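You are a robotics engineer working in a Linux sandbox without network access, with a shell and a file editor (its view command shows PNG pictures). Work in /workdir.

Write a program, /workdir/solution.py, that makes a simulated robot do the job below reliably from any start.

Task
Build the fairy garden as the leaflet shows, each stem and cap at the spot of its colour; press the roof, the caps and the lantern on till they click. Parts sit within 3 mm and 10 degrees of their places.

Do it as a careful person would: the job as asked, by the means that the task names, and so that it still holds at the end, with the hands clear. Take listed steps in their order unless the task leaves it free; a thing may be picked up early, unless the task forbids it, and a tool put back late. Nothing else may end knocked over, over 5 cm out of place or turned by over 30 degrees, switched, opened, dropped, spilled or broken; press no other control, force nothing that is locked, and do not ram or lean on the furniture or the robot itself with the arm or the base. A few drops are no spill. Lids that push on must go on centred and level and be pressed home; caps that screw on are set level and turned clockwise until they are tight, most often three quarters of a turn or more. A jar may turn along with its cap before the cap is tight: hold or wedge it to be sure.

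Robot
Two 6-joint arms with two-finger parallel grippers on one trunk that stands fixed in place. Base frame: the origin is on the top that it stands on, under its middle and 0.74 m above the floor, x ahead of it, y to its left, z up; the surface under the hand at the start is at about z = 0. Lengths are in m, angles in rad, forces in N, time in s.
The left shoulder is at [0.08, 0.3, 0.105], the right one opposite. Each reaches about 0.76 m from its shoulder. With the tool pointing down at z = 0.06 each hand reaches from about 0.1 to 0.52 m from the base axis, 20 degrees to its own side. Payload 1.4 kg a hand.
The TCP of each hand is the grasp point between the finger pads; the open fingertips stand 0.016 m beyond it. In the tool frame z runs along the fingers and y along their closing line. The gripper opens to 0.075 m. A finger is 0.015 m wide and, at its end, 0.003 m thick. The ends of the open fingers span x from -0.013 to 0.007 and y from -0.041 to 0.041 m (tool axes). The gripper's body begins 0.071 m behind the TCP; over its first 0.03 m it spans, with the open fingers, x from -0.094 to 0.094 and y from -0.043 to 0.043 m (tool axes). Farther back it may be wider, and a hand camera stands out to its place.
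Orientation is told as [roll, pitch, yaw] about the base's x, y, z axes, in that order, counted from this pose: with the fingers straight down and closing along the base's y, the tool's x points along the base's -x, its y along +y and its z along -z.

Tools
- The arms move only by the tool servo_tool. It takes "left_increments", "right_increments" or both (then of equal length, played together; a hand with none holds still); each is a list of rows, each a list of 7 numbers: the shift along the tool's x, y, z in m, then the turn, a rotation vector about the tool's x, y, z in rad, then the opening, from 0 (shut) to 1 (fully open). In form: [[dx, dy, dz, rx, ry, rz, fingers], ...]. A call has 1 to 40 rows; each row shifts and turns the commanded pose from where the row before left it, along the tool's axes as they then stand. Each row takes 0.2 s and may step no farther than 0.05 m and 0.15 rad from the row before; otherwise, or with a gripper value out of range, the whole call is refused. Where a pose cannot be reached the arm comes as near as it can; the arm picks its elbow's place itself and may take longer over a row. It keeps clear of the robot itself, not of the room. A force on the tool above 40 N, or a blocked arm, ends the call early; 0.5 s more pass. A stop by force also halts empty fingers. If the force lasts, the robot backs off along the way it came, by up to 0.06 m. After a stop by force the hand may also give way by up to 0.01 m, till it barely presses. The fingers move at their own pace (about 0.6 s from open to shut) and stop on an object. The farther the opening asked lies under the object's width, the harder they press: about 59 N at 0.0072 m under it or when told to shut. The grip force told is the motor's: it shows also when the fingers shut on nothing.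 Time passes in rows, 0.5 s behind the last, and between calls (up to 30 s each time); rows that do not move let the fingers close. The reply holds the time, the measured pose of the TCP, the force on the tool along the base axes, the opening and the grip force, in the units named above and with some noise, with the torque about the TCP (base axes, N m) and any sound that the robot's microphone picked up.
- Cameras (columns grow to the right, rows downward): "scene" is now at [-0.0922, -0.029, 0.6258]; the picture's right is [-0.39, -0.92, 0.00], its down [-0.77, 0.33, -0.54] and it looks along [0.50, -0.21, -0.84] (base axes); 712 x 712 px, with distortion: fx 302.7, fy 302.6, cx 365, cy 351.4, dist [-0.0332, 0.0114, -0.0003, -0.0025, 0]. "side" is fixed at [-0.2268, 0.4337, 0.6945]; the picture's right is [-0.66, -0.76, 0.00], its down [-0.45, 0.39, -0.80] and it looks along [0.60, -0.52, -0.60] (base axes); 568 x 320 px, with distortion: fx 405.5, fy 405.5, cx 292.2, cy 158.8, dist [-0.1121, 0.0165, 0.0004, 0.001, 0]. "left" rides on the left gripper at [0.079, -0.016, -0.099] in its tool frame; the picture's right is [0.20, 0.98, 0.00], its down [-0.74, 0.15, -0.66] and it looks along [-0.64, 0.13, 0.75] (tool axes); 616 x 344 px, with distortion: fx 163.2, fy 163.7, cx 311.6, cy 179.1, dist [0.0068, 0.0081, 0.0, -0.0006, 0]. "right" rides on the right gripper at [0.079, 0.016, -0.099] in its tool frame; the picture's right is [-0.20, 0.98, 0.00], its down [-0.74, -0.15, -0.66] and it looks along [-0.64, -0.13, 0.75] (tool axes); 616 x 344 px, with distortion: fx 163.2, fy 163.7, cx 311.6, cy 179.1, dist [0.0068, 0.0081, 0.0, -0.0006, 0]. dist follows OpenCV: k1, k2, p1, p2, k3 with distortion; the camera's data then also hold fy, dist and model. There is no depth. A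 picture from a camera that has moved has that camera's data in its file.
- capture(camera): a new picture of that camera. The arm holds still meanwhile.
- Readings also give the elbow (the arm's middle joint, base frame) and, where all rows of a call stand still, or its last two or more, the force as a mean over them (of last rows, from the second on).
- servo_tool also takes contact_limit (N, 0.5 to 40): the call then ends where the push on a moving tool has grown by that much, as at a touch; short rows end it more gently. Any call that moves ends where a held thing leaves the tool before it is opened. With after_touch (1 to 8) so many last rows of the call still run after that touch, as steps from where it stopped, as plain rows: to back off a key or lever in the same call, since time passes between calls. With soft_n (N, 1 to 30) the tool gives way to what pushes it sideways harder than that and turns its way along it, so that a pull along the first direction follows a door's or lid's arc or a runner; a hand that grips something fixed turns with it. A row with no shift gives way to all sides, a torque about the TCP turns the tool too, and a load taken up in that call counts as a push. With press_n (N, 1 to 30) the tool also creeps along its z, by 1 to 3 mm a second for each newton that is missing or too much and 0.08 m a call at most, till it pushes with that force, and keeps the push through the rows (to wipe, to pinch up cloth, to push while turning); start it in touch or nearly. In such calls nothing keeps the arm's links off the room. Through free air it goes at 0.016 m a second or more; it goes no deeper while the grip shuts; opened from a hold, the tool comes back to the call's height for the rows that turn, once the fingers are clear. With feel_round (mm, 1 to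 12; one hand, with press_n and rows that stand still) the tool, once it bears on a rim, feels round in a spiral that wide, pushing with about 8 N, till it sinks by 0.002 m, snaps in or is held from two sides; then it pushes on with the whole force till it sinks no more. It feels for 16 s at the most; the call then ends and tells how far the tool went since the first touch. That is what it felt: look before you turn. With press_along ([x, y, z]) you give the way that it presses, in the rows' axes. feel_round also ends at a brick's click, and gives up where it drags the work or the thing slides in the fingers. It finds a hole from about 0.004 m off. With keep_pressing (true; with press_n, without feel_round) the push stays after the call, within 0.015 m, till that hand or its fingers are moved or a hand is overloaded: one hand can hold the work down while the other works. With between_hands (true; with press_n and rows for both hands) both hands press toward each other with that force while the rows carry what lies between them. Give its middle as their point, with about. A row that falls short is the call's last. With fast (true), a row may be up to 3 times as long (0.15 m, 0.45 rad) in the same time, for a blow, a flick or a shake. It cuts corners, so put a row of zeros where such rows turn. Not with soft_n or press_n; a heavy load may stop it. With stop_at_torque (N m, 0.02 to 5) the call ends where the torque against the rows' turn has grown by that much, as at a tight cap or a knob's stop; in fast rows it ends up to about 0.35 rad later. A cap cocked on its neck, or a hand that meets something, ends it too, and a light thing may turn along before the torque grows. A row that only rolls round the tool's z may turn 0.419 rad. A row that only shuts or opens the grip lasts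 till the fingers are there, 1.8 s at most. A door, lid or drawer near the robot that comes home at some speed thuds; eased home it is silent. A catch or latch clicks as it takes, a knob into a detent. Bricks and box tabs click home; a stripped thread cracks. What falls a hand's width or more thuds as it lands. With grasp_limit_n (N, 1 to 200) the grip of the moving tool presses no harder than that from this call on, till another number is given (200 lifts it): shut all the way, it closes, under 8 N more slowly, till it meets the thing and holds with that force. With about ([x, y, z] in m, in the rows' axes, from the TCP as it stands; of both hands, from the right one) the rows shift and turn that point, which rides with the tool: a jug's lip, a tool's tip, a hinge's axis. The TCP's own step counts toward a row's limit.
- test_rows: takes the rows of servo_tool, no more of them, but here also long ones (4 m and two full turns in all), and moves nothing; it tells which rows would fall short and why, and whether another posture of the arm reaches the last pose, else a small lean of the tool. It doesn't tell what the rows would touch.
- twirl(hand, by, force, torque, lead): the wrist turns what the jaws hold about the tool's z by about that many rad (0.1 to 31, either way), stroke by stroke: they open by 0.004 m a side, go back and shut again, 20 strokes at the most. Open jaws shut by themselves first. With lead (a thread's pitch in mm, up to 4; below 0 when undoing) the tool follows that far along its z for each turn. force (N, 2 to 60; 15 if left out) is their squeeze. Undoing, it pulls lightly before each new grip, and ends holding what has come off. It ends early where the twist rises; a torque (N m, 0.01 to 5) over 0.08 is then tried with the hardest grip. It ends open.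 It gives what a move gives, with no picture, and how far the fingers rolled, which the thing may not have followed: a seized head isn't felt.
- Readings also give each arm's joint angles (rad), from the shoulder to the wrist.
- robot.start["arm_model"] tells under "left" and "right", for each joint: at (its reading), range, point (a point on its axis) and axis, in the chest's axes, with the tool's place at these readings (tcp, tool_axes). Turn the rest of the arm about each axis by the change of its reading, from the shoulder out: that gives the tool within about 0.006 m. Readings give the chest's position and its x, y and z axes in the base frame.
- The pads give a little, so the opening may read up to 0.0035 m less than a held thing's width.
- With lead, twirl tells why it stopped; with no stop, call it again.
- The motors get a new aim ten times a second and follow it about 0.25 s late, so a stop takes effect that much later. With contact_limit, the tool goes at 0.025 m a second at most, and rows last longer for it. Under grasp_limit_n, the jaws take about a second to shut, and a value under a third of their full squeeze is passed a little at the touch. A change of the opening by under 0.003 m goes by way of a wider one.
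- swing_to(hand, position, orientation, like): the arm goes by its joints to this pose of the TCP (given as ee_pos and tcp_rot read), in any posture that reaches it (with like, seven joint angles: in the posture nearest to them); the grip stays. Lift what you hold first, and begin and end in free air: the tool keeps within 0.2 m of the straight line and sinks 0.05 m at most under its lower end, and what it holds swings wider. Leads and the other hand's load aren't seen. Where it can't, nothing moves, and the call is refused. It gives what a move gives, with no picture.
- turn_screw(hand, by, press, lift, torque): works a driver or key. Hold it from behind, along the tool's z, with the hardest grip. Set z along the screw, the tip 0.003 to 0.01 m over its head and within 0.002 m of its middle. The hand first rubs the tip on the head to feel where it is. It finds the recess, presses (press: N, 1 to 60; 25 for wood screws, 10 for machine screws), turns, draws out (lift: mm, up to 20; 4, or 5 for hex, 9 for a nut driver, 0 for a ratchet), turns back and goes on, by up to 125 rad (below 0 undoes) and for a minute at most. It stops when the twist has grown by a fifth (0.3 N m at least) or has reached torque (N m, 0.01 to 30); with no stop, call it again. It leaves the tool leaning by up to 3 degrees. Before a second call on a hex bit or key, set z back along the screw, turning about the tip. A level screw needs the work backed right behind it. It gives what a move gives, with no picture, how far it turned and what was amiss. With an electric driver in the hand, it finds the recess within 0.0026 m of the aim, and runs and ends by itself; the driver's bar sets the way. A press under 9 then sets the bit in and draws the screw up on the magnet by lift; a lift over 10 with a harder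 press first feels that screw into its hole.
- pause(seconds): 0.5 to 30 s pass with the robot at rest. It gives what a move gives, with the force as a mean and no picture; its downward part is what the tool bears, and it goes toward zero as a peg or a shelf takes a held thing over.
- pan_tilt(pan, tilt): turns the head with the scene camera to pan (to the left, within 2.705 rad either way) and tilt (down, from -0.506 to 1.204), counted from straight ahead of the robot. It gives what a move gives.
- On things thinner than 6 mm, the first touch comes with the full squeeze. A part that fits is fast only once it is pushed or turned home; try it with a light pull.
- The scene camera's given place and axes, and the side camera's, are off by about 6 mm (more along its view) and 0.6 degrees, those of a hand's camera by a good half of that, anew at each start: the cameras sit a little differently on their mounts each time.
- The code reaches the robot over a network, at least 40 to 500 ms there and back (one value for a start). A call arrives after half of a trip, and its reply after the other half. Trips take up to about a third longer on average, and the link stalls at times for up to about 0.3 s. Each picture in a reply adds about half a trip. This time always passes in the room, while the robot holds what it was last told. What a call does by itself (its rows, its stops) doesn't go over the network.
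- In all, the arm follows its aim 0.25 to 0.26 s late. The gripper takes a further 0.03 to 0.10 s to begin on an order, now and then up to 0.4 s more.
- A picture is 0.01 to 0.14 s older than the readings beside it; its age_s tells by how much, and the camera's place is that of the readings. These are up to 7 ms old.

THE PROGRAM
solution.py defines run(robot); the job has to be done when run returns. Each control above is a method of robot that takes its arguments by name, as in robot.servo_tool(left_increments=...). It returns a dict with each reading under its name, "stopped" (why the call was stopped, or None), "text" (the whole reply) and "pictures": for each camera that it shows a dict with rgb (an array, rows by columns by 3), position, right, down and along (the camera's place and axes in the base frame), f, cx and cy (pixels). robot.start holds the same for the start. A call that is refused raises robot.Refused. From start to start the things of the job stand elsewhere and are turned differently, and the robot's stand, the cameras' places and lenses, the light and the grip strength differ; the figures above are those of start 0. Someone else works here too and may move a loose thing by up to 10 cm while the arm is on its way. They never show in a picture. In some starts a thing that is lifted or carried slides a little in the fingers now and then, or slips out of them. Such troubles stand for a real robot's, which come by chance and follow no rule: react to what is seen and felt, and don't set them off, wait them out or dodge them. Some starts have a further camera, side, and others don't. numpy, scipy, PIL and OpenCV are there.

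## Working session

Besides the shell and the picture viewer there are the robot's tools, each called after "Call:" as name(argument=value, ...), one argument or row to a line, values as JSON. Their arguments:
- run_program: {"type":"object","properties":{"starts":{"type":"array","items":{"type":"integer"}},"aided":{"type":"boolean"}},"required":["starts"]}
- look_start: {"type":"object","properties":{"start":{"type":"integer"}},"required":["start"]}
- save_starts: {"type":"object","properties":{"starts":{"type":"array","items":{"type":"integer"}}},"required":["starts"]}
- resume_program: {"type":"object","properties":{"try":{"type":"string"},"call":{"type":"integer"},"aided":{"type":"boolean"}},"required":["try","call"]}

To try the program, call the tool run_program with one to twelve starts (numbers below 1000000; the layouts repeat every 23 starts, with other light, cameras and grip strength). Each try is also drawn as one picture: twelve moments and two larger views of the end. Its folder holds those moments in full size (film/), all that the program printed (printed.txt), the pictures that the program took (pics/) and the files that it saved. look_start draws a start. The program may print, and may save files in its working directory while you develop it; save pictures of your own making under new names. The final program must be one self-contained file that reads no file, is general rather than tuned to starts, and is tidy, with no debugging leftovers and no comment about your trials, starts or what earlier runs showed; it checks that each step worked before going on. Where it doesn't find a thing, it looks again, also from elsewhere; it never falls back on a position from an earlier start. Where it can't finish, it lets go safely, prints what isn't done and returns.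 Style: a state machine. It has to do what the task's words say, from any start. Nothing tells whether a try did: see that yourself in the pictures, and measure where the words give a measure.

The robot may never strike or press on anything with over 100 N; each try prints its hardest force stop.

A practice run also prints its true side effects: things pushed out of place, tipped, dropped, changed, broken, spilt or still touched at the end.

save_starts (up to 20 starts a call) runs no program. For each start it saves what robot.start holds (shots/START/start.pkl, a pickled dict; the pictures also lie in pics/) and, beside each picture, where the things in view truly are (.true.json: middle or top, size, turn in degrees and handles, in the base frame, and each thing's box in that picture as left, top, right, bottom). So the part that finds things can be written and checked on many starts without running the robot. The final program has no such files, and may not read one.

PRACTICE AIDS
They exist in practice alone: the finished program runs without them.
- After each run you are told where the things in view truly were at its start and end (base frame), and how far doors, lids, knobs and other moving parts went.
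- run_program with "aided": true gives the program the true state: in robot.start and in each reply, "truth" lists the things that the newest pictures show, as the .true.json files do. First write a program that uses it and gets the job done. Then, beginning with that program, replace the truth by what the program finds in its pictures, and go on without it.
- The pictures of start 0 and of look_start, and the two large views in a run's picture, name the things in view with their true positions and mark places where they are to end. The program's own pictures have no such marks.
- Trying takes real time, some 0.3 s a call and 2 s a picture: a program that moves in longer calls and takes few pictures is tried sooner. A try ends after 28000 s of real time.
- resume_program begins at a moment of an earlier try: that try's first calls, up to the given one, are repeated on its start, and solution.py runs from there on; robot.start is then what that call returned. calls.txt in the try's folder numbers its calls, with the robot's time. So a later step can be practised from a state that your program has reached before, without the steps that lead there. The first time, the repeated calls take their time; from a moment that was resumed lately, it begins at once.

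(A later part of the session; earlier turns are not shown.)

View /workdir/dev/m0.png

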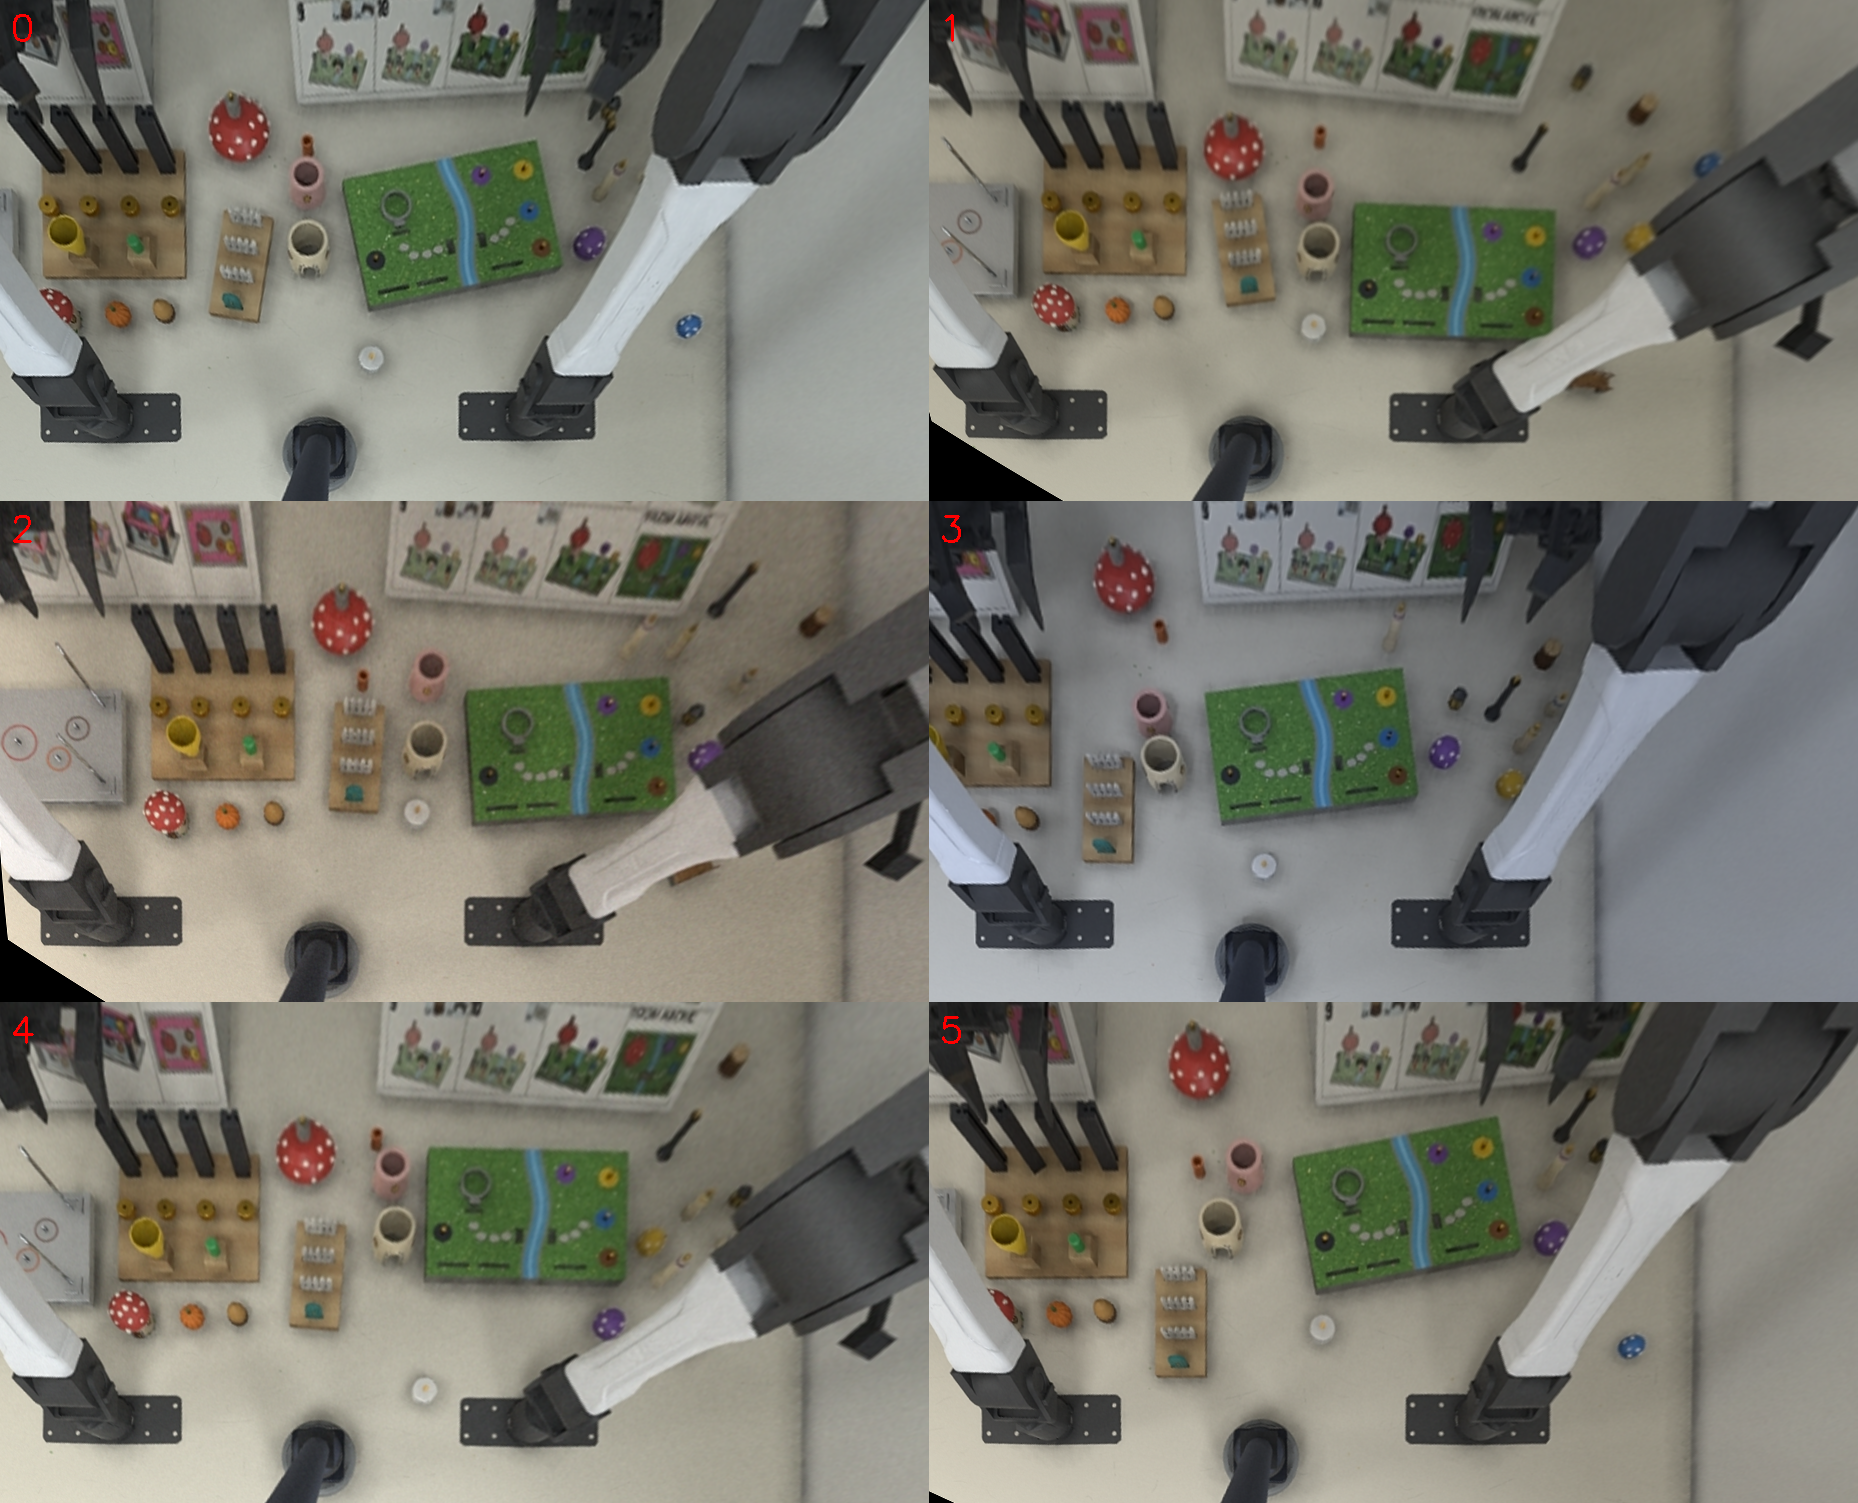

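View /workdir/dev/m1.png

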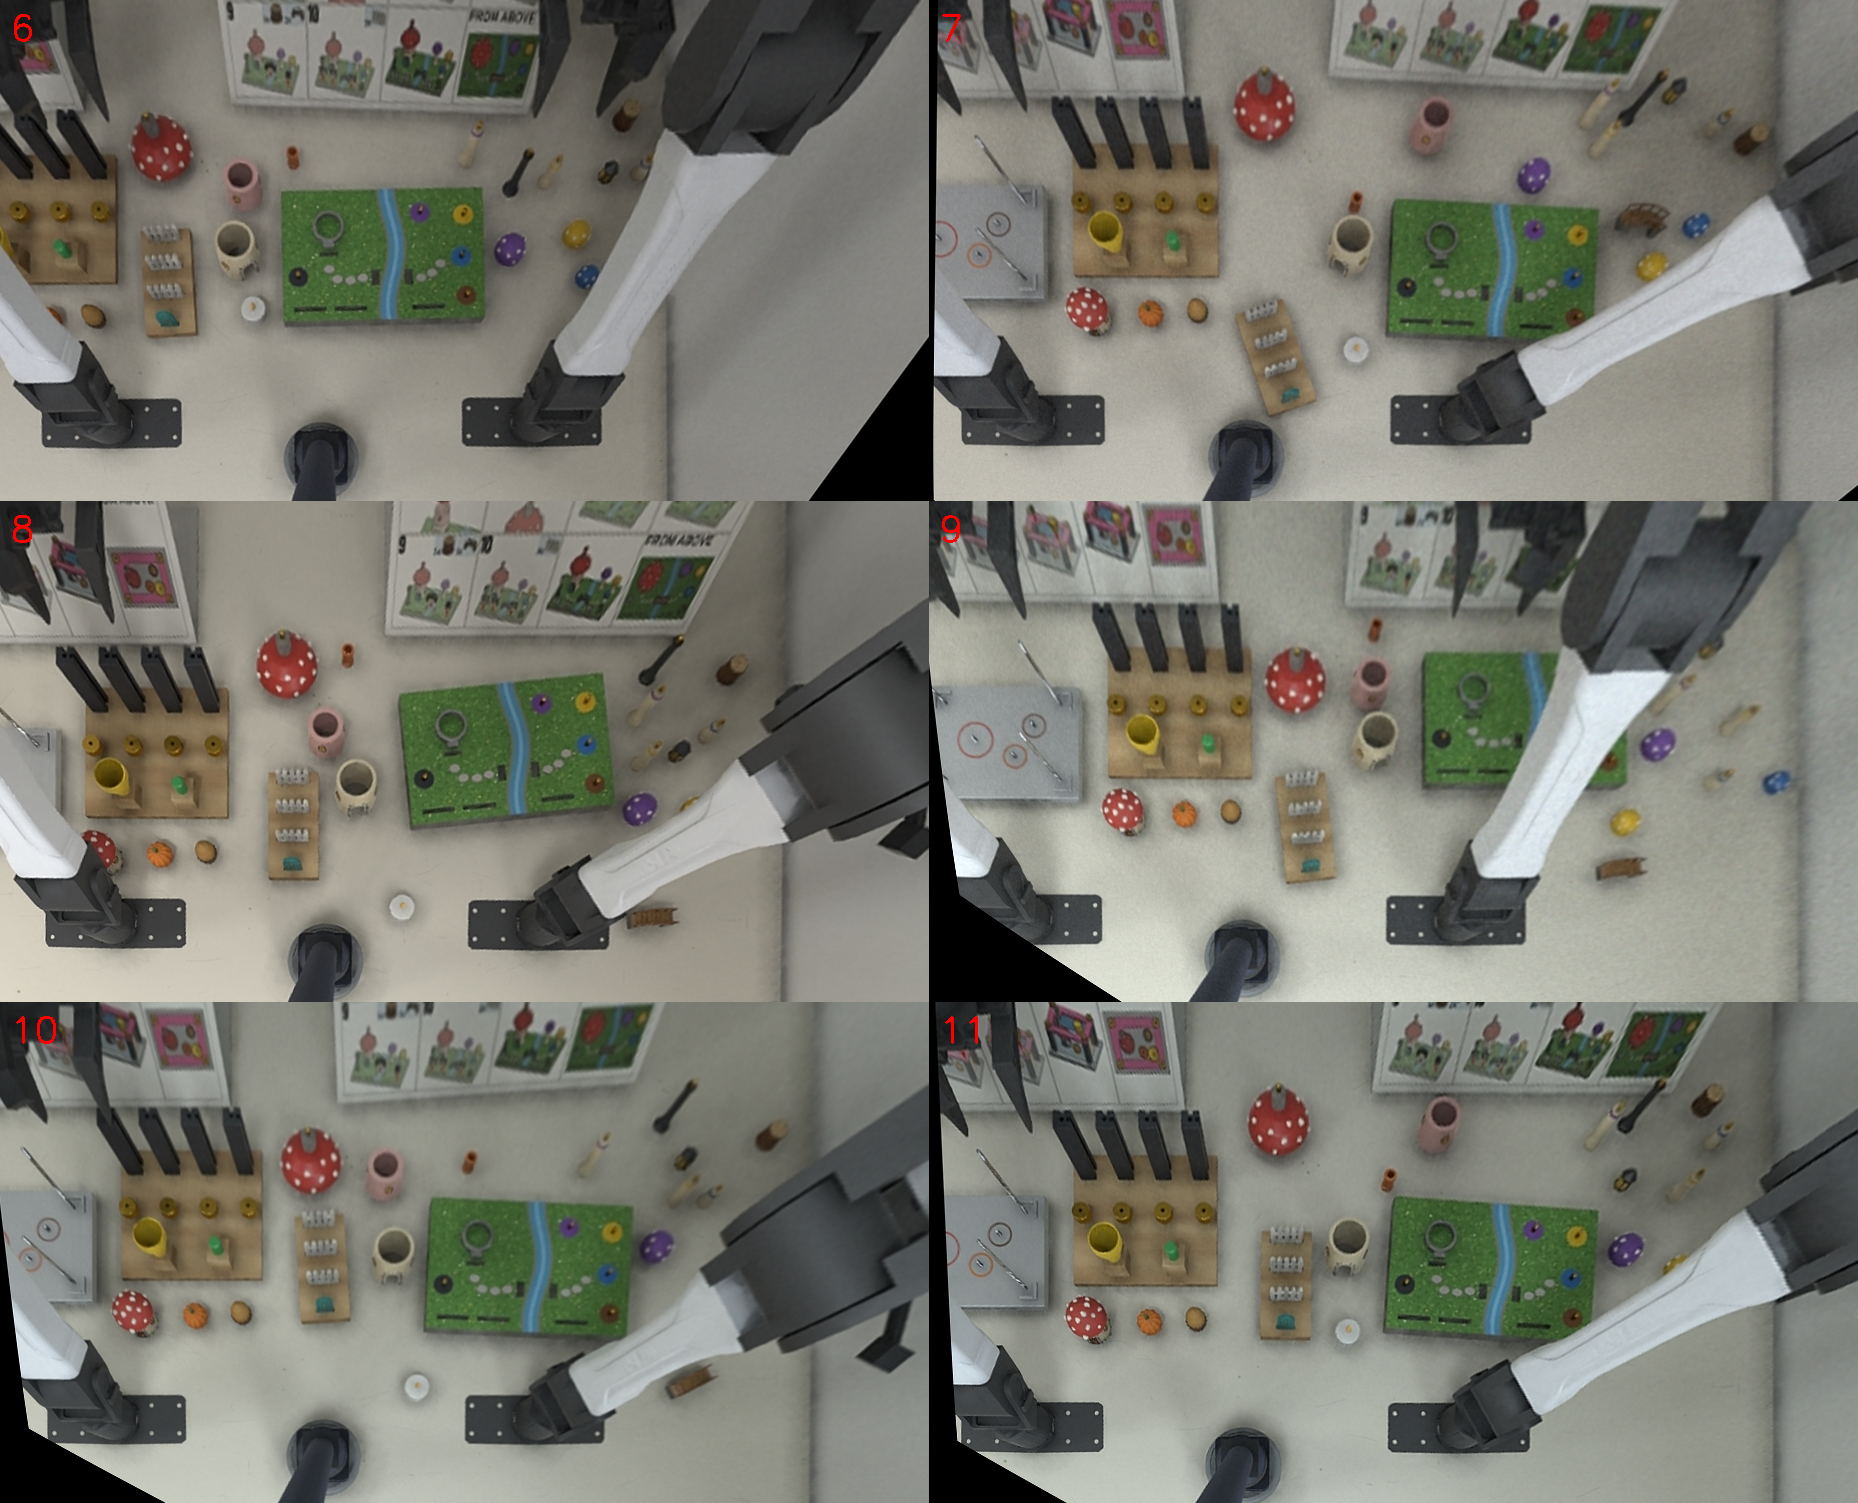

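View /workdir/dev/m2.png

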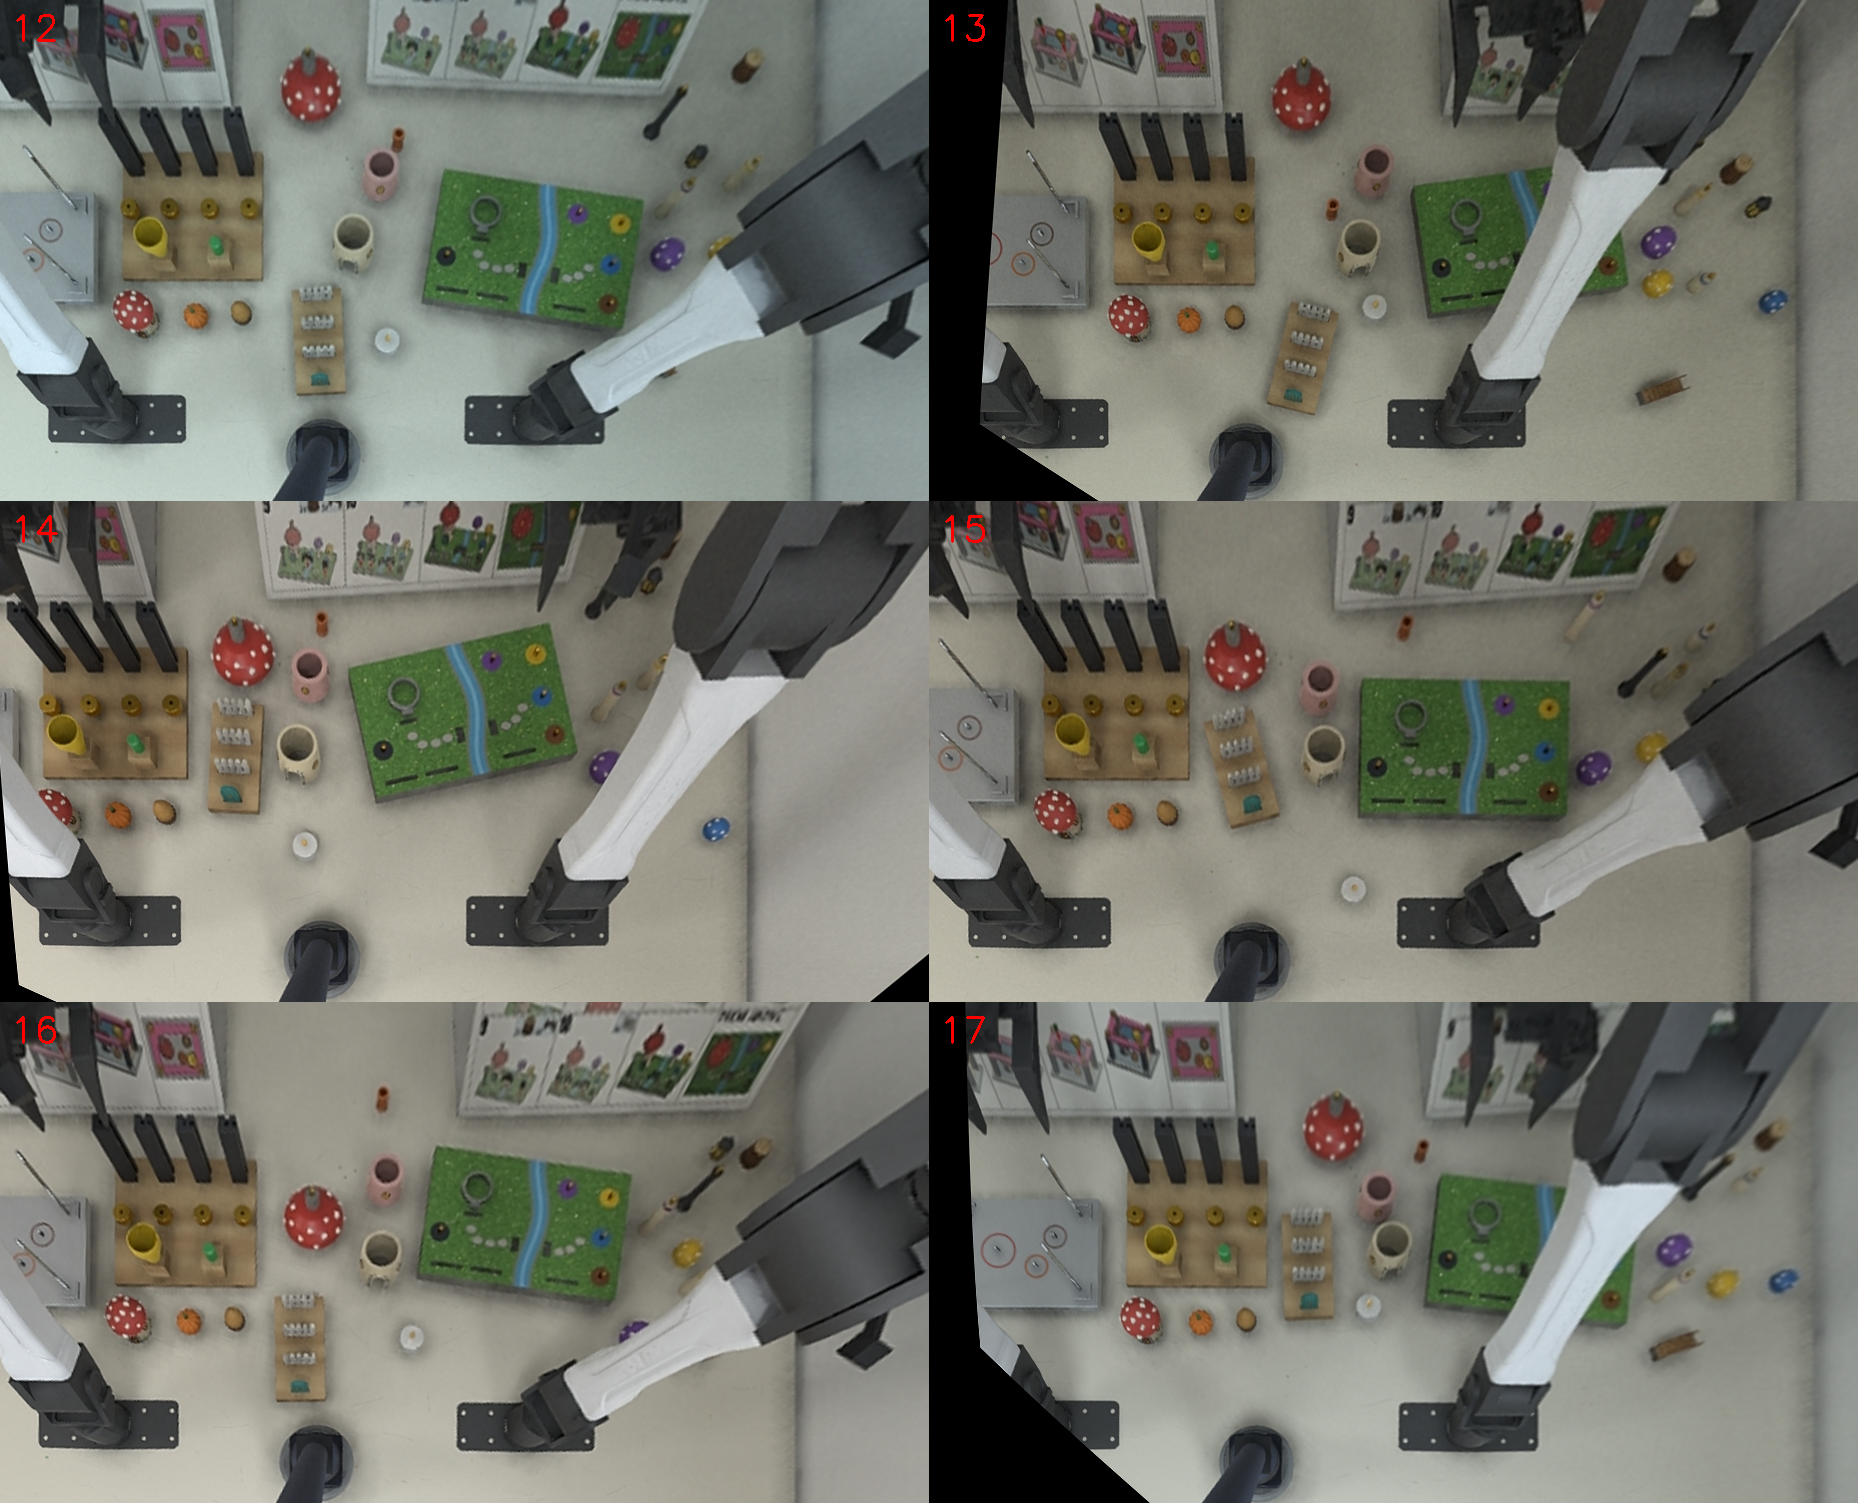

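```bash
cd /workdir && cat > solution.py <<'E'
import numpy as np, pickle, time, os
from scipy.spatial.transform import Rotation as Rot
R0=np.diag([-1.,1,-1])
def run(robot):
    print(os.getcwd(), os.cpu_count())
    print([k for k in robot.start])
    print([ (t['name'],t['centre']) for t in robot.start.get('truth',[])])
    log=[]
    def call(name,**k):
        t=time.time()
        try: r=getattr(robot,name)(**k)
        except robot.Refused as e:
            print('refused',name,k,e); return None
        log.append((name,k,r))
        print(name,'%.1fs'%(time.time()-t),r.get('clock'),r.get('right_ee_pos'),r.get('right_tcp_rot'),r.get('right_contact_force'),r.get('stopped'),list(r.get('pictures',{})))
        return r
    r=call('servo_tool',right_increments=[[0,0,-0.03,0,0,0,1]]*3)
    print(r['text']); print(list(r))
    for i in range(3): r=call('servo_tool',right_increments=[[0,0,0,0,0,0,1]]*1)
    r=call('capture',camera='scene')
    print(r['text']); print(list(r))
    for pos,rot in [((0.45,-0.18,0.2),(0,-0.7,0)),((0.50,-0.06,0.24),(0,-0.9,0)),((0.50,-0.18,0.24),(0,-0.9,0)),((0.50,-0.30,0.24),(0,-0.9,0)),
       ((0.51,-0.30,0.16),(0,-0.9,0)),((0.51,-0.18,0.16),(0,-0.9,0)),((0.51,-0.06,0.16),(0,-0.9,0)),
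       ((0.47,-0.06,0.11),(0,-0.6,0)),((0.47,-0.18,0.11),(0,-0.6,0)),((0.47,-0.30,0.11),(0,-0.6,0)),
       ((0.33,-0.28,0.13),(0,0,0)),((0.30,-0.28,0.08),(0,0,0)),((0.30,-0.22,0.07),(0,0,0)),((0.30,-0.36,0.07),(0,0,0))]:
        r=call('swing_to',hand='right',position=list(pos),orientation=list(rot))
        r=call('capture',camera='right')
    print(r.get('truth'))
    pickle.dump(log,open('log.pkl','wb'))
E
```

```text
(no output)
```

Call:
run_program(
  starts=[1],
  aided=true,
)

```text
start 1: the program ran to its end; ended at 20 s after 33 calls; force stops 0; side effects: none; picture: runs/004_start1/film.png
truly, at the start (base frame, m): garden base middle [0.259, -0.284, 0.015], turned -91.0 degrees; electric tea light middle [0.182, -0.09, 0.017], turned -99.0 degrees; lower storey middle [0.28, -0.095, 0.023], turned -92.0 degrees; upper storey middle [0.361, -0.091, 0.019], turned -115.0 degrees; chimney pot middle [0.45, -0.098, 0.01], turned -93.0 degrees; cottage door middle [0.232, -0.001, 0.025], turned -81.0 degrees; picket fence middle [0.272, 0.005, 0.021], turned -81.0 degrees; picket fence middle [0.311, 0.011, 0.021], turned -81.0 degrees; picket fence middle [0.351, 0.017, 0.021], turned -81.0 degrees; tall stem middle [0.37, -0.489, 0.03], turned -127.0 degrees; medium stem middle [0.403, -0.535, 0.023], turned -95.0 degrees; short stem middle [0.362, -0.637, 0.016], turned -128.0 degrees; lamp post middle [0.423, -0.384, 0.033], turned -59.0 degrees; tree stump middle [0.497, -0.555, 0.01], turned -98.0 degrees; little bridge middle [0.109, -0.478, 0.016], turned -95.0 degrees; cottage roof middle [0.431, 0.023, 0.032], turned -96.0 degrees
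truly, at the end (base frame, m): garden base middle [0.259, -0.284, 0.015], turned -91.0 degrees; electric tea light middle [0.182, -0.09, 0.017], turned -99.0 degrees; lower storey middle [0.28, -0.095, 0.023], turned -92.0 degrees; upper storey middle [0.361, -0.091, 0.019], turned -115.0 degrees; chimney pot middle [0.45, -0.098, 0.01], turned -93.0 degrees; cottage door middle [0.232, -0.001, 0.025], turned -81.0 degrees; picket fence middle [0.272, 0.005, 0.021], turned -81.0 degrees; picket fence middle [0.311, 0.011, 0.021], turned -81.0 degrees; picket fence middle [0.351, 0.017, 0.021], turned -81.0 degrees; tall stem middle [0.37, -0.489, 0.03], turned -127.0 degrees; medium stem middle [0.403, -0.535, 0.023], turned -95.0 degrees; short stem middle [0.362, -0.637, 0.016], turned -128.0 degrees; lamp post middle [0.423, -0.384, 0.033], turned -59.0 degrees; tree stump middle [0.497, -0.555, 0.01], turned -98.0 degrees; little bridge middle [0.109, -0.478, 0.016], turned -95.0 degrees; cottage roof middle [0.431, 0.023, 0.032], turned -96.0 degrees
, -0.6, 1.0] None []
capture 1.0s None None None None None ['right']
swing_to 0.9s 19.9 [0.3028, -0.3587, 0.0725] [-0.005, -0.005, -0.05] [3.9, -0.2, 2.1] None []
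capture 1.2s None None None None None ['right']
[{'name': 'garden base', 'centre': [0.259, -0.284, 0.015], 'size': [0.28, 0.18, 0.03], 'yaw': -91.0, 'tilt': 0, 'foot_top_z': [0.0, 0.03]}, {'name': 'electric tea light', 'centre': [0.182, -0.09, 0.017], 'size': [0.034, 0.034, 0.033], 'yaw': -99.0, 'tilt': 0, 'foot_top_z': [0.0, 0.033]}, {'name': 'lower storey', 'centre': [0.28, -0.095, 0.023], 'size': [0.055, 0.055, 0.046], 'yaw': -92.0, 'tilt': 0, 'foot_top_z': [0.0, 0.046]}, {'name': 'upper storey', 'centre': [0.361, -0.091, 0.019], 'size': [0.051, 0.052, 0.037], 'yaw': -115.0, 'tilt': 0, 'foot_top_z': [0.0, 0.037]}, {'name': 'chimney pot', 'centre': [0.45, -0.098, 0.01], 'size': [0.017, 0.017, 0.02], 'yaw': -93.0, 'tilt': 0, 'foot_top_z': [0.0, 0.02]}, {'name': 'cottage door', 'centre': [0.232, -0.001, 0.025], 'size': [0.024, 0.005, 0.039], 'yaw': -81.0, 'tilt': 0, 'foot_top_z': [0.005, 0.044]}, {'name': 'picket fence', 'centre': [0.272, 0.005, 0.021], 'size': [0.044, 0.005, 0.031], 'yaw': -81.0, 'tilt': 0, 'foot_top_z': [0.005, 0.036]}, {'name': 'picket fence', 'centre': [0.311, 0.011, 0.021], 'size': [0.044, 0.005, 0.031], 'yaw': -81.0, 'tilt': 0, 'foot_top_z': [0.005, 0.036]}, {'name': 'picket fence', 'centre': [0.351, 0.017, 0.021], 'size': [0.044, 0.005, 0.031], 'yaw': -81.0, 'tilt': 0, 'foot_top_z': [0.005, 0.036]}, {'name': 'tall stem', 'centre': [0.37, -0.489, 0.03], 'size': [0.022, 0.022, 0.059], 'yaw': -127.0, 'tilt': 0, 'foot_top_z': [0.0, 0.059]}, {'name': 'medium stem', 'centre': [0.403, -0.535, 0.023], 'size': [0.022, 0.022, 0.045], 'yaw': -95.0, 'tilt': 0, 'foot_top_z': [0.0, 0.045]}, {'name': 'short stem', 'centre': [0.362, -0.637, 0.016], 'size': [0.022, 0.022, 0.031], 'yaw': -128.0, 'tilt': 0, 'foot_top_z': [0.0, 0.031]}, {'name': 'lamp post', 'centre':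 [0.423, -0.384, 0.033], 'size': [0.023, 0.023, 0.065], 'yaw': -59.0, 'tilt': 0, 'foot_top_z': [0.0, 0.065]}, {'name': 'tree stump', 'centre': [0.497, -0.555, 0.01], 'size': [0.03, 0.029, 0.02], 'yaw': -98.0, 'tilt': 0, 'foot_top_z': [0.0, 0.02]}, {'name': 'little bridge', 'centre': [0.109, -0.478, 0.016], 'size': [0.056, 0.02, 0.031], 'yaw': -95.0, 'tilt': 0, 'foot_top_z': [0.0, 0.031]}, {'name': 'cottage roof', 'centre': [0.431, 0.023, 0.032], 'size': [0.086, 0.082, 0.064], 'yaw': -96.0, 'tilt': 0, 'foot_top_z': [0.0, 0.064]}]
```

```bash
cd /workdir && ls -R runs/004_start1 | head -70 | tr '\n' ' '; cut -c1-400 runs/004_start1/printed.txt | head -80; head -5 runs/004_start1/calls.txt
```

```text
runs/004_start1: calls.txt film film.png log.pkl pics printed.txt solution.py  runs/004_start1/film: 00_0s.png 01_0s.png 02_3s.png 03_3s.png 04_9s.png 05_9s.png 06_14s.png 07_14s.png 08_20s.png 09_20s.png 10_20s.png 11_20s.png  runs/004_start1/pics: 000_left.json 000_left.png 000_right.json 000_right.png 000_scene.json 000_scene.png 000_side.json 000_side.png 005_scene.json 005_scene.png 007_right.json 007_right.png 009_right.json 009_right.png 011_right.json 011_right.png 014_right.json 014_right.png 016_right.json 016_right.png 018_right.json 018_right.png 020_right.json 020_right.png 022_right.json 022_right.png 025_right.json 025_right.png 027_right.json 027_right.png 029_right.json 029_right.png 031_right.json 031_right.png 033_right.json 033_right.png 036_right.json 036_right.png /workdir/runs/004_start1 2
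['stopped', 'text', 'clock', 'left_ee_pos', 'left_tcp_rot', 'left_contact_force', 'left_moment', 'left_opening', 'left_grasp_force', 'left_joint angles', 'left_elbow', 'right_ee_pos', 'right_tcp_rot', 'right_contact_force', 'right_moment', 'right_opening', 'right_grasp_force', 'right_joint angles', 'right_elbow', 'chest position', 'chest axes', 'head pan, tilt', 'truth', 'pictures', 'arm_model']
[('garden base', [0.259, -0.284, 0.015]), ('electric tea light', [0.182, -0.09, 0.017]), ('lower storey', [0.28, -0.095, 0.023]), ('upper storey', [0.361, -0.091, 0.019]), ('chimney pot', [0.45, -0.098, 0.01]), ('cottage door', [0.232, -0.001, 0.025]), ('picket fence', [0.272, 0.005, 0.021]), ('picket fence', [0.311, 0.011, 0.021]), ('picket fence', [0.351, 0.017, 0.021]), ('tall stem', [0.37, -0.
servo_tool 1.0s 1.0 [0.161, -0.5427, 0.176] [-0.028, -0.005, -0.016] [-2.5, 5.3, -3.8] None []
clock: 1.0
left_ee_pos: [0.3995, 0.2931, 0.1127]
left_tcp_rot: [-0.014, 0.003, 0.007]
left_contact_force: [0.3, -0.2, -0.2]
left_moment: [0.04, -0.01, 0.01]
left_opening: 0.075
left_grasp_force: 0.3
left_joint angles: [0.01, 0.44, 0.0, 1.335, 1.37, 1.557, 0.019]
left_elbow: [0.1918, 0.2992, 0.3441]
right_ee_pos: [0.161, -0.5427, 0.176]
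right_tcp_rot: [-0.028, -0.005, -0.016]
right_contact_force: [-2.5, 5.3, -3.8]
right_moment: [-0.09, -0.05, 0.01]
right_opening: 0.075
right_grasp_force: 0.1
right_joint angles: [-1.028, 0.035, 0.0, 1.587, 1.494, 1.581, -1.012]
right_elbow: [0.075, -0.3252, 0.3689]
right hand out of reach, approached as far as the arm can: row 2 (row 2: joint 4 at its end (1 is at the shoulder); short by 0.005 m and 0.0 rad)
right joints allow a turn about the tool's z of: [3.316, -1.047]
chest position: [-0.0001, -0.0002, 0.105]
chest axes: [[1.0, 0.0, 0.0], [0.0, 1.0, 0.0], [0.0, 0.0, 1.0]]
head pan, tilt: [-0.506, 0.848]
['stopped', 'text', 'clock', 'left_ee_pos', 'left_tcp_rot', 'left_contact_force', 'left_moment', 'left_opening', 'left_grasp_force', 'left_joint angles', 'left_elbow', 'right_ee_pos', 'right_tcp_rot', 'right_contact_force', 'right_moment', 'right_opening', 'right_grasp_force', 'right_joint angles', 'right_elbow', 'right hand out of reach, approached as far as the arm can', "right joints allow a tu
servo_tool 0.6s 1.8 [0.1579, -0.5378, 0.1757] [-0.002, 0.01, -0.016] [-2.8, 5.2, -4.4] None []
servo_tool 0.5s 2.6 [0.1579, -0.5378, 0.1757] [-0.004, 0.01, -0.016] [-3.2, 4.7, -4.4] None []
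servo_tool 0.6s 3.4 [0.158, -0.5379, 0.1757] [-0.004, 0.01, -0.016] [-3.2, 5.6, -4.2] None []
capture 1.5s None None None None None ['scene']
taken
['stopped', 'text', 'taken', 'truth', 'pictures']
swing_to 1.2s 5.2 [0.4388, -0.182, 0.1962] [-0.024, -0.66, 0.066] [-7.6, -3.1, -5.1] None []
capture 0.9s None None None None None ['right']
swing_to 0.8s 6.4 [0.4934, -0.0548, 0.2385] [0.011, -0.881, 0.042] [-6.5, -6.5, -6.5] None []
capture 0.8s None None None None None ['right']
swing_to 1.1s 7.5 [0.4996, -0.1889, 0.2382] [-0.015, -0.878, -0.045] [5.6, 1.4, 5.9] None []
capture 0.8s None None None None None ['right']
swing_to 0.7s 8.7 [0.5002, -0.3087, 0.2358] [-0.005, -0.873, -0.061] [7.0, 0.0, 5.8] None []
capture 1.2s None None None None None ['right']
swing_to 0.8s 9.8 [0.4994, -0.3035, 0.1557] [0.006, -0.843, -0.028] [2.2, 0.1, 3.2] None []
capture 0.8s None None None None None ['right']
swing_to 0.8s 10.9 [0.5061, -0.1719, 0.1595] [0.016, -0.901, 0.053] [-6.8, -2.9, -4.3] None []
capture 0.8s None None None None None ['right']
swing_to 0.7s 12.1 [0.5065, -0.0485, 0.1627] [0.037, -0.909, 0.037] [-8.1, -5.0, -4.3] None []
capture 0.8s None None None None None ['right']
swing_to 0.7s 13.1 [0.4755, -0.0586, 0.1141] [-0.016, -0.648, 0.026] [-7.3, -4.5, -4.6] None []
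capture 0.8s None None None None None ['right']
swing_to 0.9s 14.2 [0.4689, -0.1885, 0.1059] [-0.024, -0.572, -0.042] [6.8, 3.3, 3.8] None []
capture 1.2s None None None None None ['right']
swing_to 1.0s 15.3 [0.4693, -0.3078, 0.1052] [-0.014, -0.572, -0.054] [8.6, 0.0, 3.0] None []
capture 0.8s None None None None None ['right']
swing_to 0.9s 16.5 [0.3439, -0.283, 0.1179] [-0.01, -0.039, 0.012] [-0.7, -1.5, -4.8] None []
capture 0.9s None None None None None ['right']
swing_to 0.7s 17.6 [0.2935, -0.284, 0.0794] [-0.014, 0.054, 0.007] [6.7, -1.0, 1.3] None []
capture 0.8s None None None None None ['right']
swing_to 1.2s 18.6 [0.2976, -0.2247, 0.0747] [-0.005, -0.002, 0.035] [-2.5, -0.6, 1.0] None []
capture 1.0s None None None None None ['right']
swing_to 0.9s 19.9 [0.3028, -0.3587, 0.0725] [-0.005, -0.005, -0.05] [3.9, -0.2, 2.1] None []
capture 1.2s None None None None None ['right']
[{'name': 'garden base', 'centre': [0.259, -0.284, 0.015], 'size': [0.28, 0.18, 0.03], 'yaw': -91.0, 'tilt': 0, 'foot_top_z': [0.0, 0.03]}, {'name': 'electric tea light', 'centre': [0.182, -0.09, 0.017], 'size': [0.034, 0.034, 0.033], 'yaw': -99.0, 'tilt': 0, 'foot_top_z': [0.0, 0.033]}, {'name': 'lower storey', 'centre': [0.28, -0.095, 0.023], 'size': [0.055, 0.055, 0.046], 'yaw': -92.0, 'tilt': 
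1 1.0 s servo_tool
2 1.8 s servo_tool
3 2.6 s servo_tool
4 3.4 s servo_tool
5 3.4 s capture
```

```bash
cd /workdir && python3 - <<'E'
import pickle,cv2,numpy as np
log=pickle.load(open('runs/004_start1/log.pkl','rb'))
ims=[r['pictures']['right']['rgb'][::-1,::-1,::-1] for n,k,r in log if n=='capture' and 'right' in r['pictures']]
print(len(ims))
ims=ims+[ims[0]*0]
cv2.imwrite('dev/a.png',np.vstack([np.hstack(ims[i:i+3]) for i in range(0,15,3)]))
E
```

```text
14
```

View /workdir/dev/a.png

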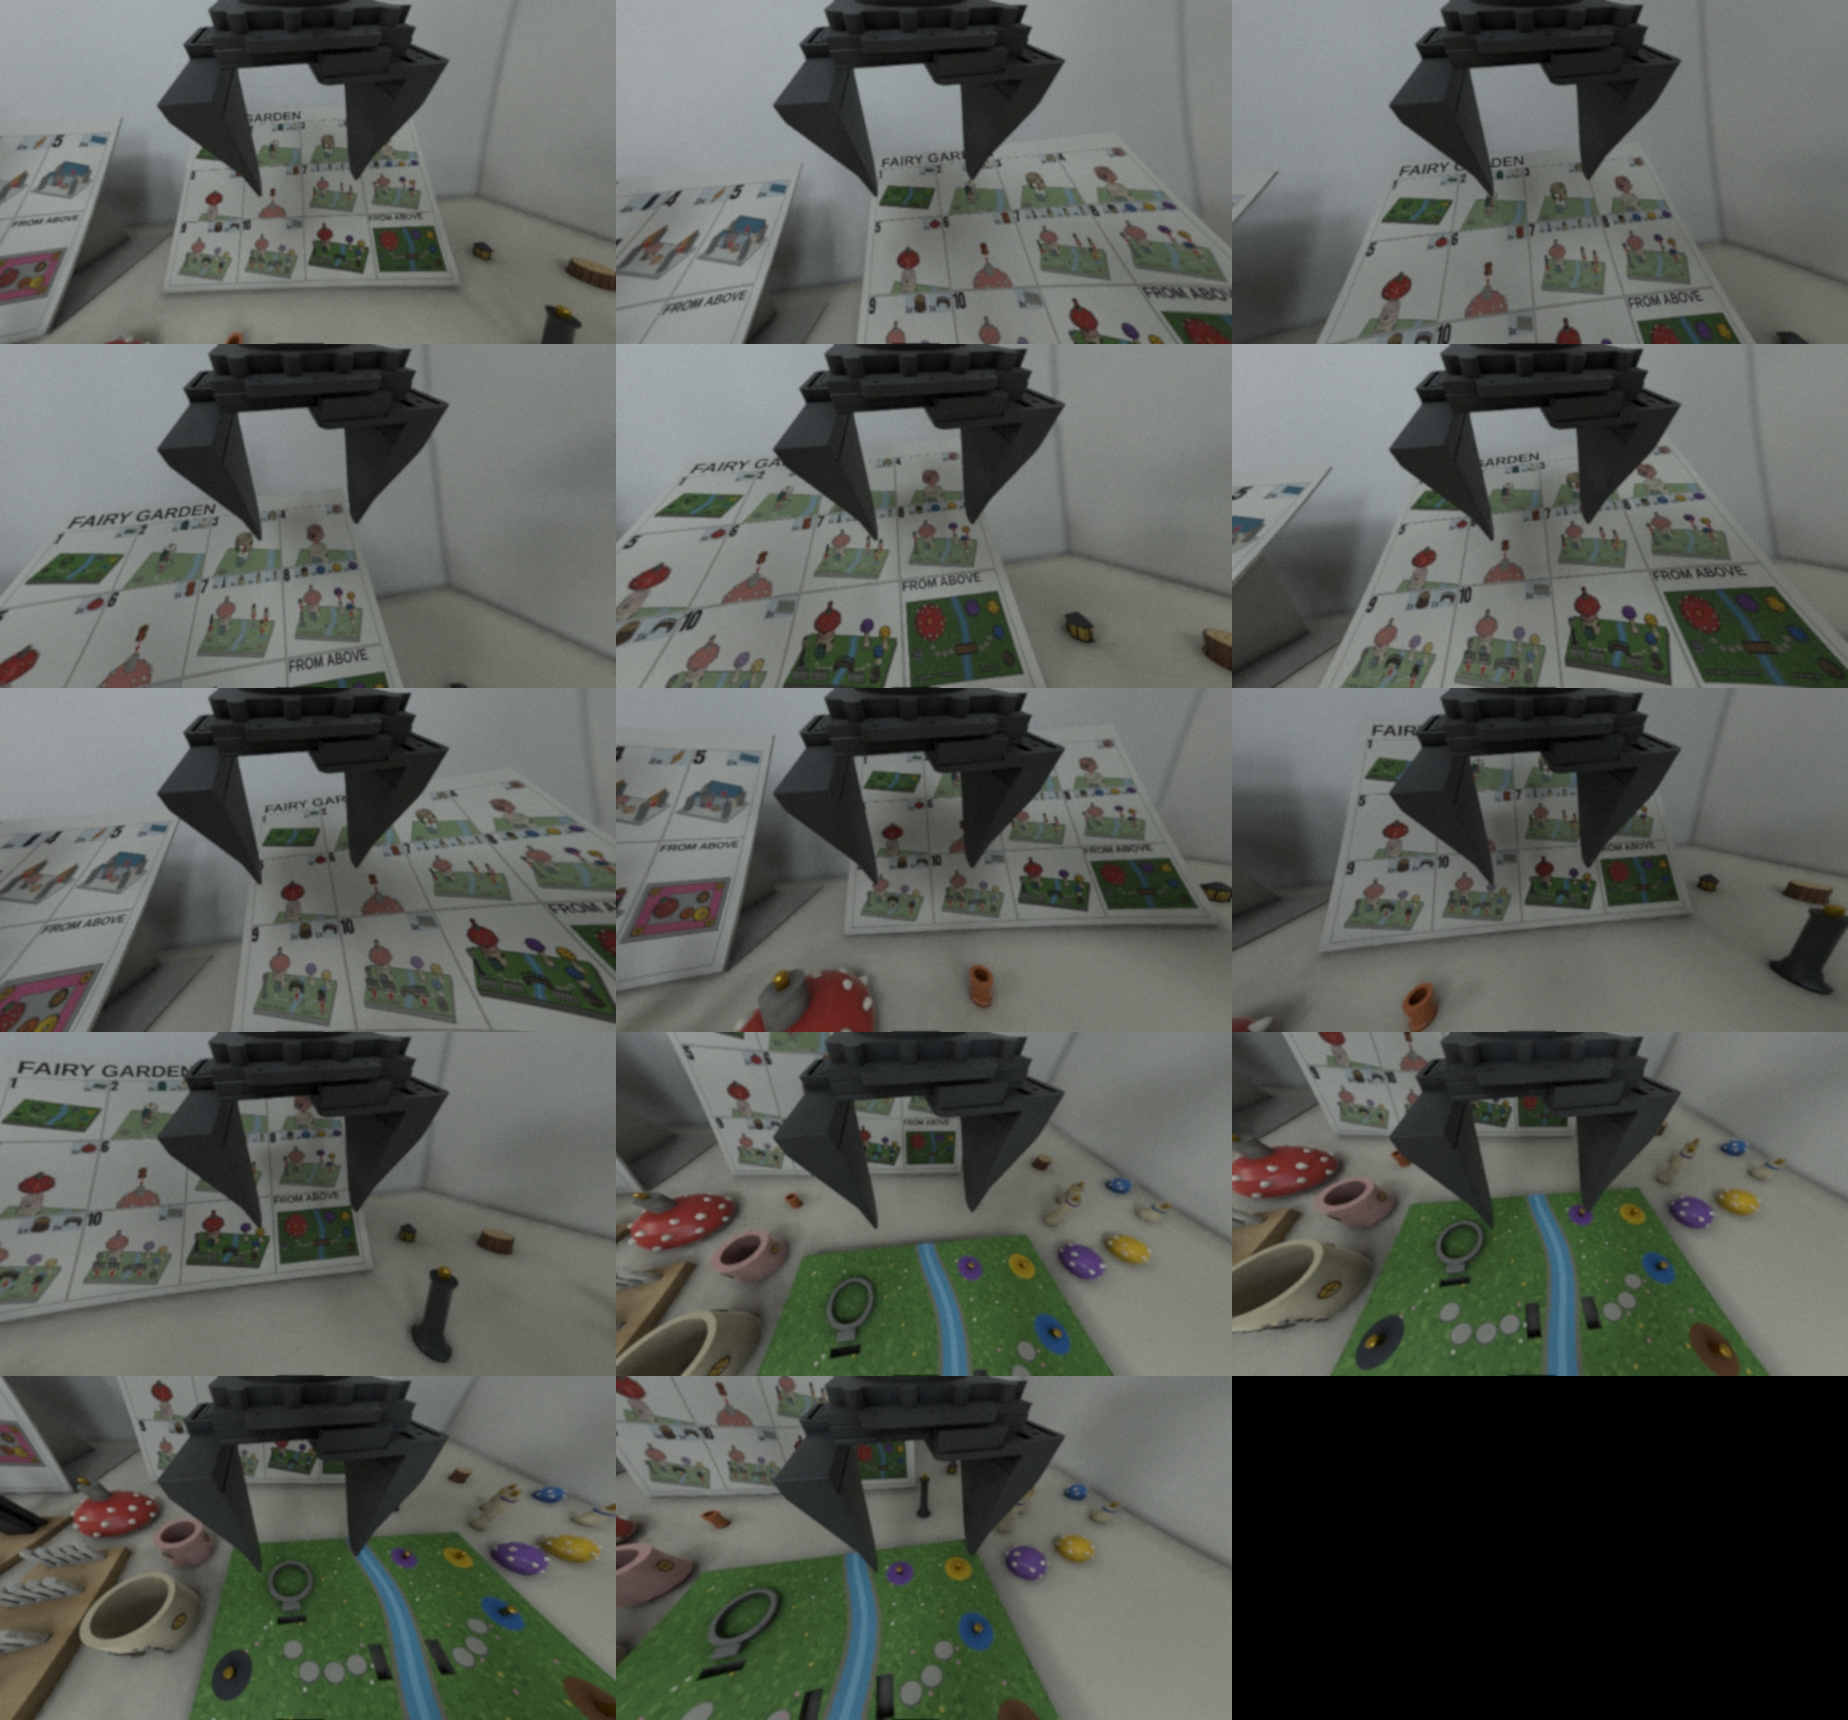

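```bash
cd /workdir && cat > dev/u.py <<'E'
import pickle,cv2,numpy as np,json,glob
from scipy.spatial.transform import Rotation as Rot
np.set_printoptions(precision=4,suppress=True,linewidth=170)
def start(s): return pickle.load(open(f'/workdir/shots/{s}/start.pkl','rb'))
def truth(s):
    seen={}
    for f in glob.glob(f'/workdir/shots/{s}/pics/*.true.json'):
        for t in json.load(open(f))['things']: seen[(t['name'],tuple(t['centre']))]=t
    return list(seen.values())
def K(p): return np.array([[p['f'],0,p['cx']],[0,p['fy'],p['cy']],[0,0,1]])
def RR(p): return np.array([p['right'],p['down'],p['along']]).T
def ray(p,uv):
    x=cv2.undistortPoints(np.array([[uv]],float),K(p),np.array(p['dist']))[0,0]
    d=RR(p)@np.r_[x,1]; return d/np.linalg.norm(d)
def tri(obs):
    A=np.zeros((3,3));b=np.zeros(3)
    for p,uv in obs:
        d=ray(p,uv);M=np.eye(3)-np.outer(d,d);A+=M;b+=M@p['position']
    return np.linalg.solve(A,b)
def onz(p,uv,z):
    d=ray(p,uv); return p['position']+d*(z-p['position'][2])/d[2]
def grid(ims,n):
    ims=list(ims)
    h=max(i.shape[0] for i in ims);w=max(i.shape[1] for i in ims)
    ims=[cv2.copyMakeBorder(np.ascontiguousarray(i),0,h-i.shape[0],0,w-i.shape[1],0) for i in ims]
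    while len(ims)%n: ims.append(ims[0]*0)
    return np.vstack([np.hstack(ims[i:i+n]) for i in range(0,len(ims),n)])
def save(im,name='a'): cv2.imwrite(f'/workdir/dev/{name}.png',np.clip(im,0,255).astype('u1')[...,::-1])
E
python3 - <<'E'
import sys; sys.path.insert(0,'dev')
from u import *
d=start(0)['pictures']
print(tri([(d['scene'],(204,189)),(d['side'],(181,68))]), onz(d['scene'],(255,309),0.003))
d=start(1)['pictures']
print(tri([(d['scene'],(192,253)),(d['side'],(120,87))]),tri([(d['scene'],(352,224)),(d['side'],(263,37))]), onz(d['scene'],(232,362),0.003), onz(d['scene'],(369,324),0.003))
E
```

```text
[0.6464 0.0366 0.2773] [0.5198 0.0319 0.003 ]
[0.6949 0.0148 0.2777] [ 0.5266 -0.3444  0.3153] [0.5489 0.0382 0.003 ] [ 0.497  -0.3785  0.003 ]
```

```bash
cd /workdir && cat > solution.py <<'E'
import numpy as np, pickle, time, os
from scipy.spatial.transform import Rotation as Rot
R0=np.diag([-1.,1,-1])
def run(robot):
    log=[]
    def call(name,**k):
        t=time.time()
        try: r=getattr(robot,name)(**k)
        except robot.Refused as e:
            print('refused',name,k,e); return None
        log.append((name,k,r))
        if name!='capture':print(name,'%.1fs'%(time.time()-t),r.get('clock'),r.get('right_ee_pos'),r.get('right_tcp_rot'),r.get('right_contact_force'),r.get('stopped'),list(r.get('pictures',{})))
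        return r
    call('swing_to',hand='right',position=[0.42,-0.25,0.25],orientation=[0,-1.0,0])
    o=np.array([0.52,0.032,0.003]); up=np.array([0.42,0,0.91]); n=np.array([-0.91,0,0.42]); rt=np.array([0.02,-1,0])
    for j,v in enumerate([0.225,0.14,0.055]):
        cols=[0.33,0.24,0.15,0.06]
        for u in (cols if j%2==0 else cols[::-1]):
            p=o+rt*(u+0.01)+up*(v+0.055)+n*0.035
            call('swing_to',hand='right',position=list(p),orientation=[0,-1.2 if j<2 else -1.05,0])
            call('capture',camera='right')
    pickle.dump(log,open('log.pkl','wb'))
E
```

```text
(no output)
```

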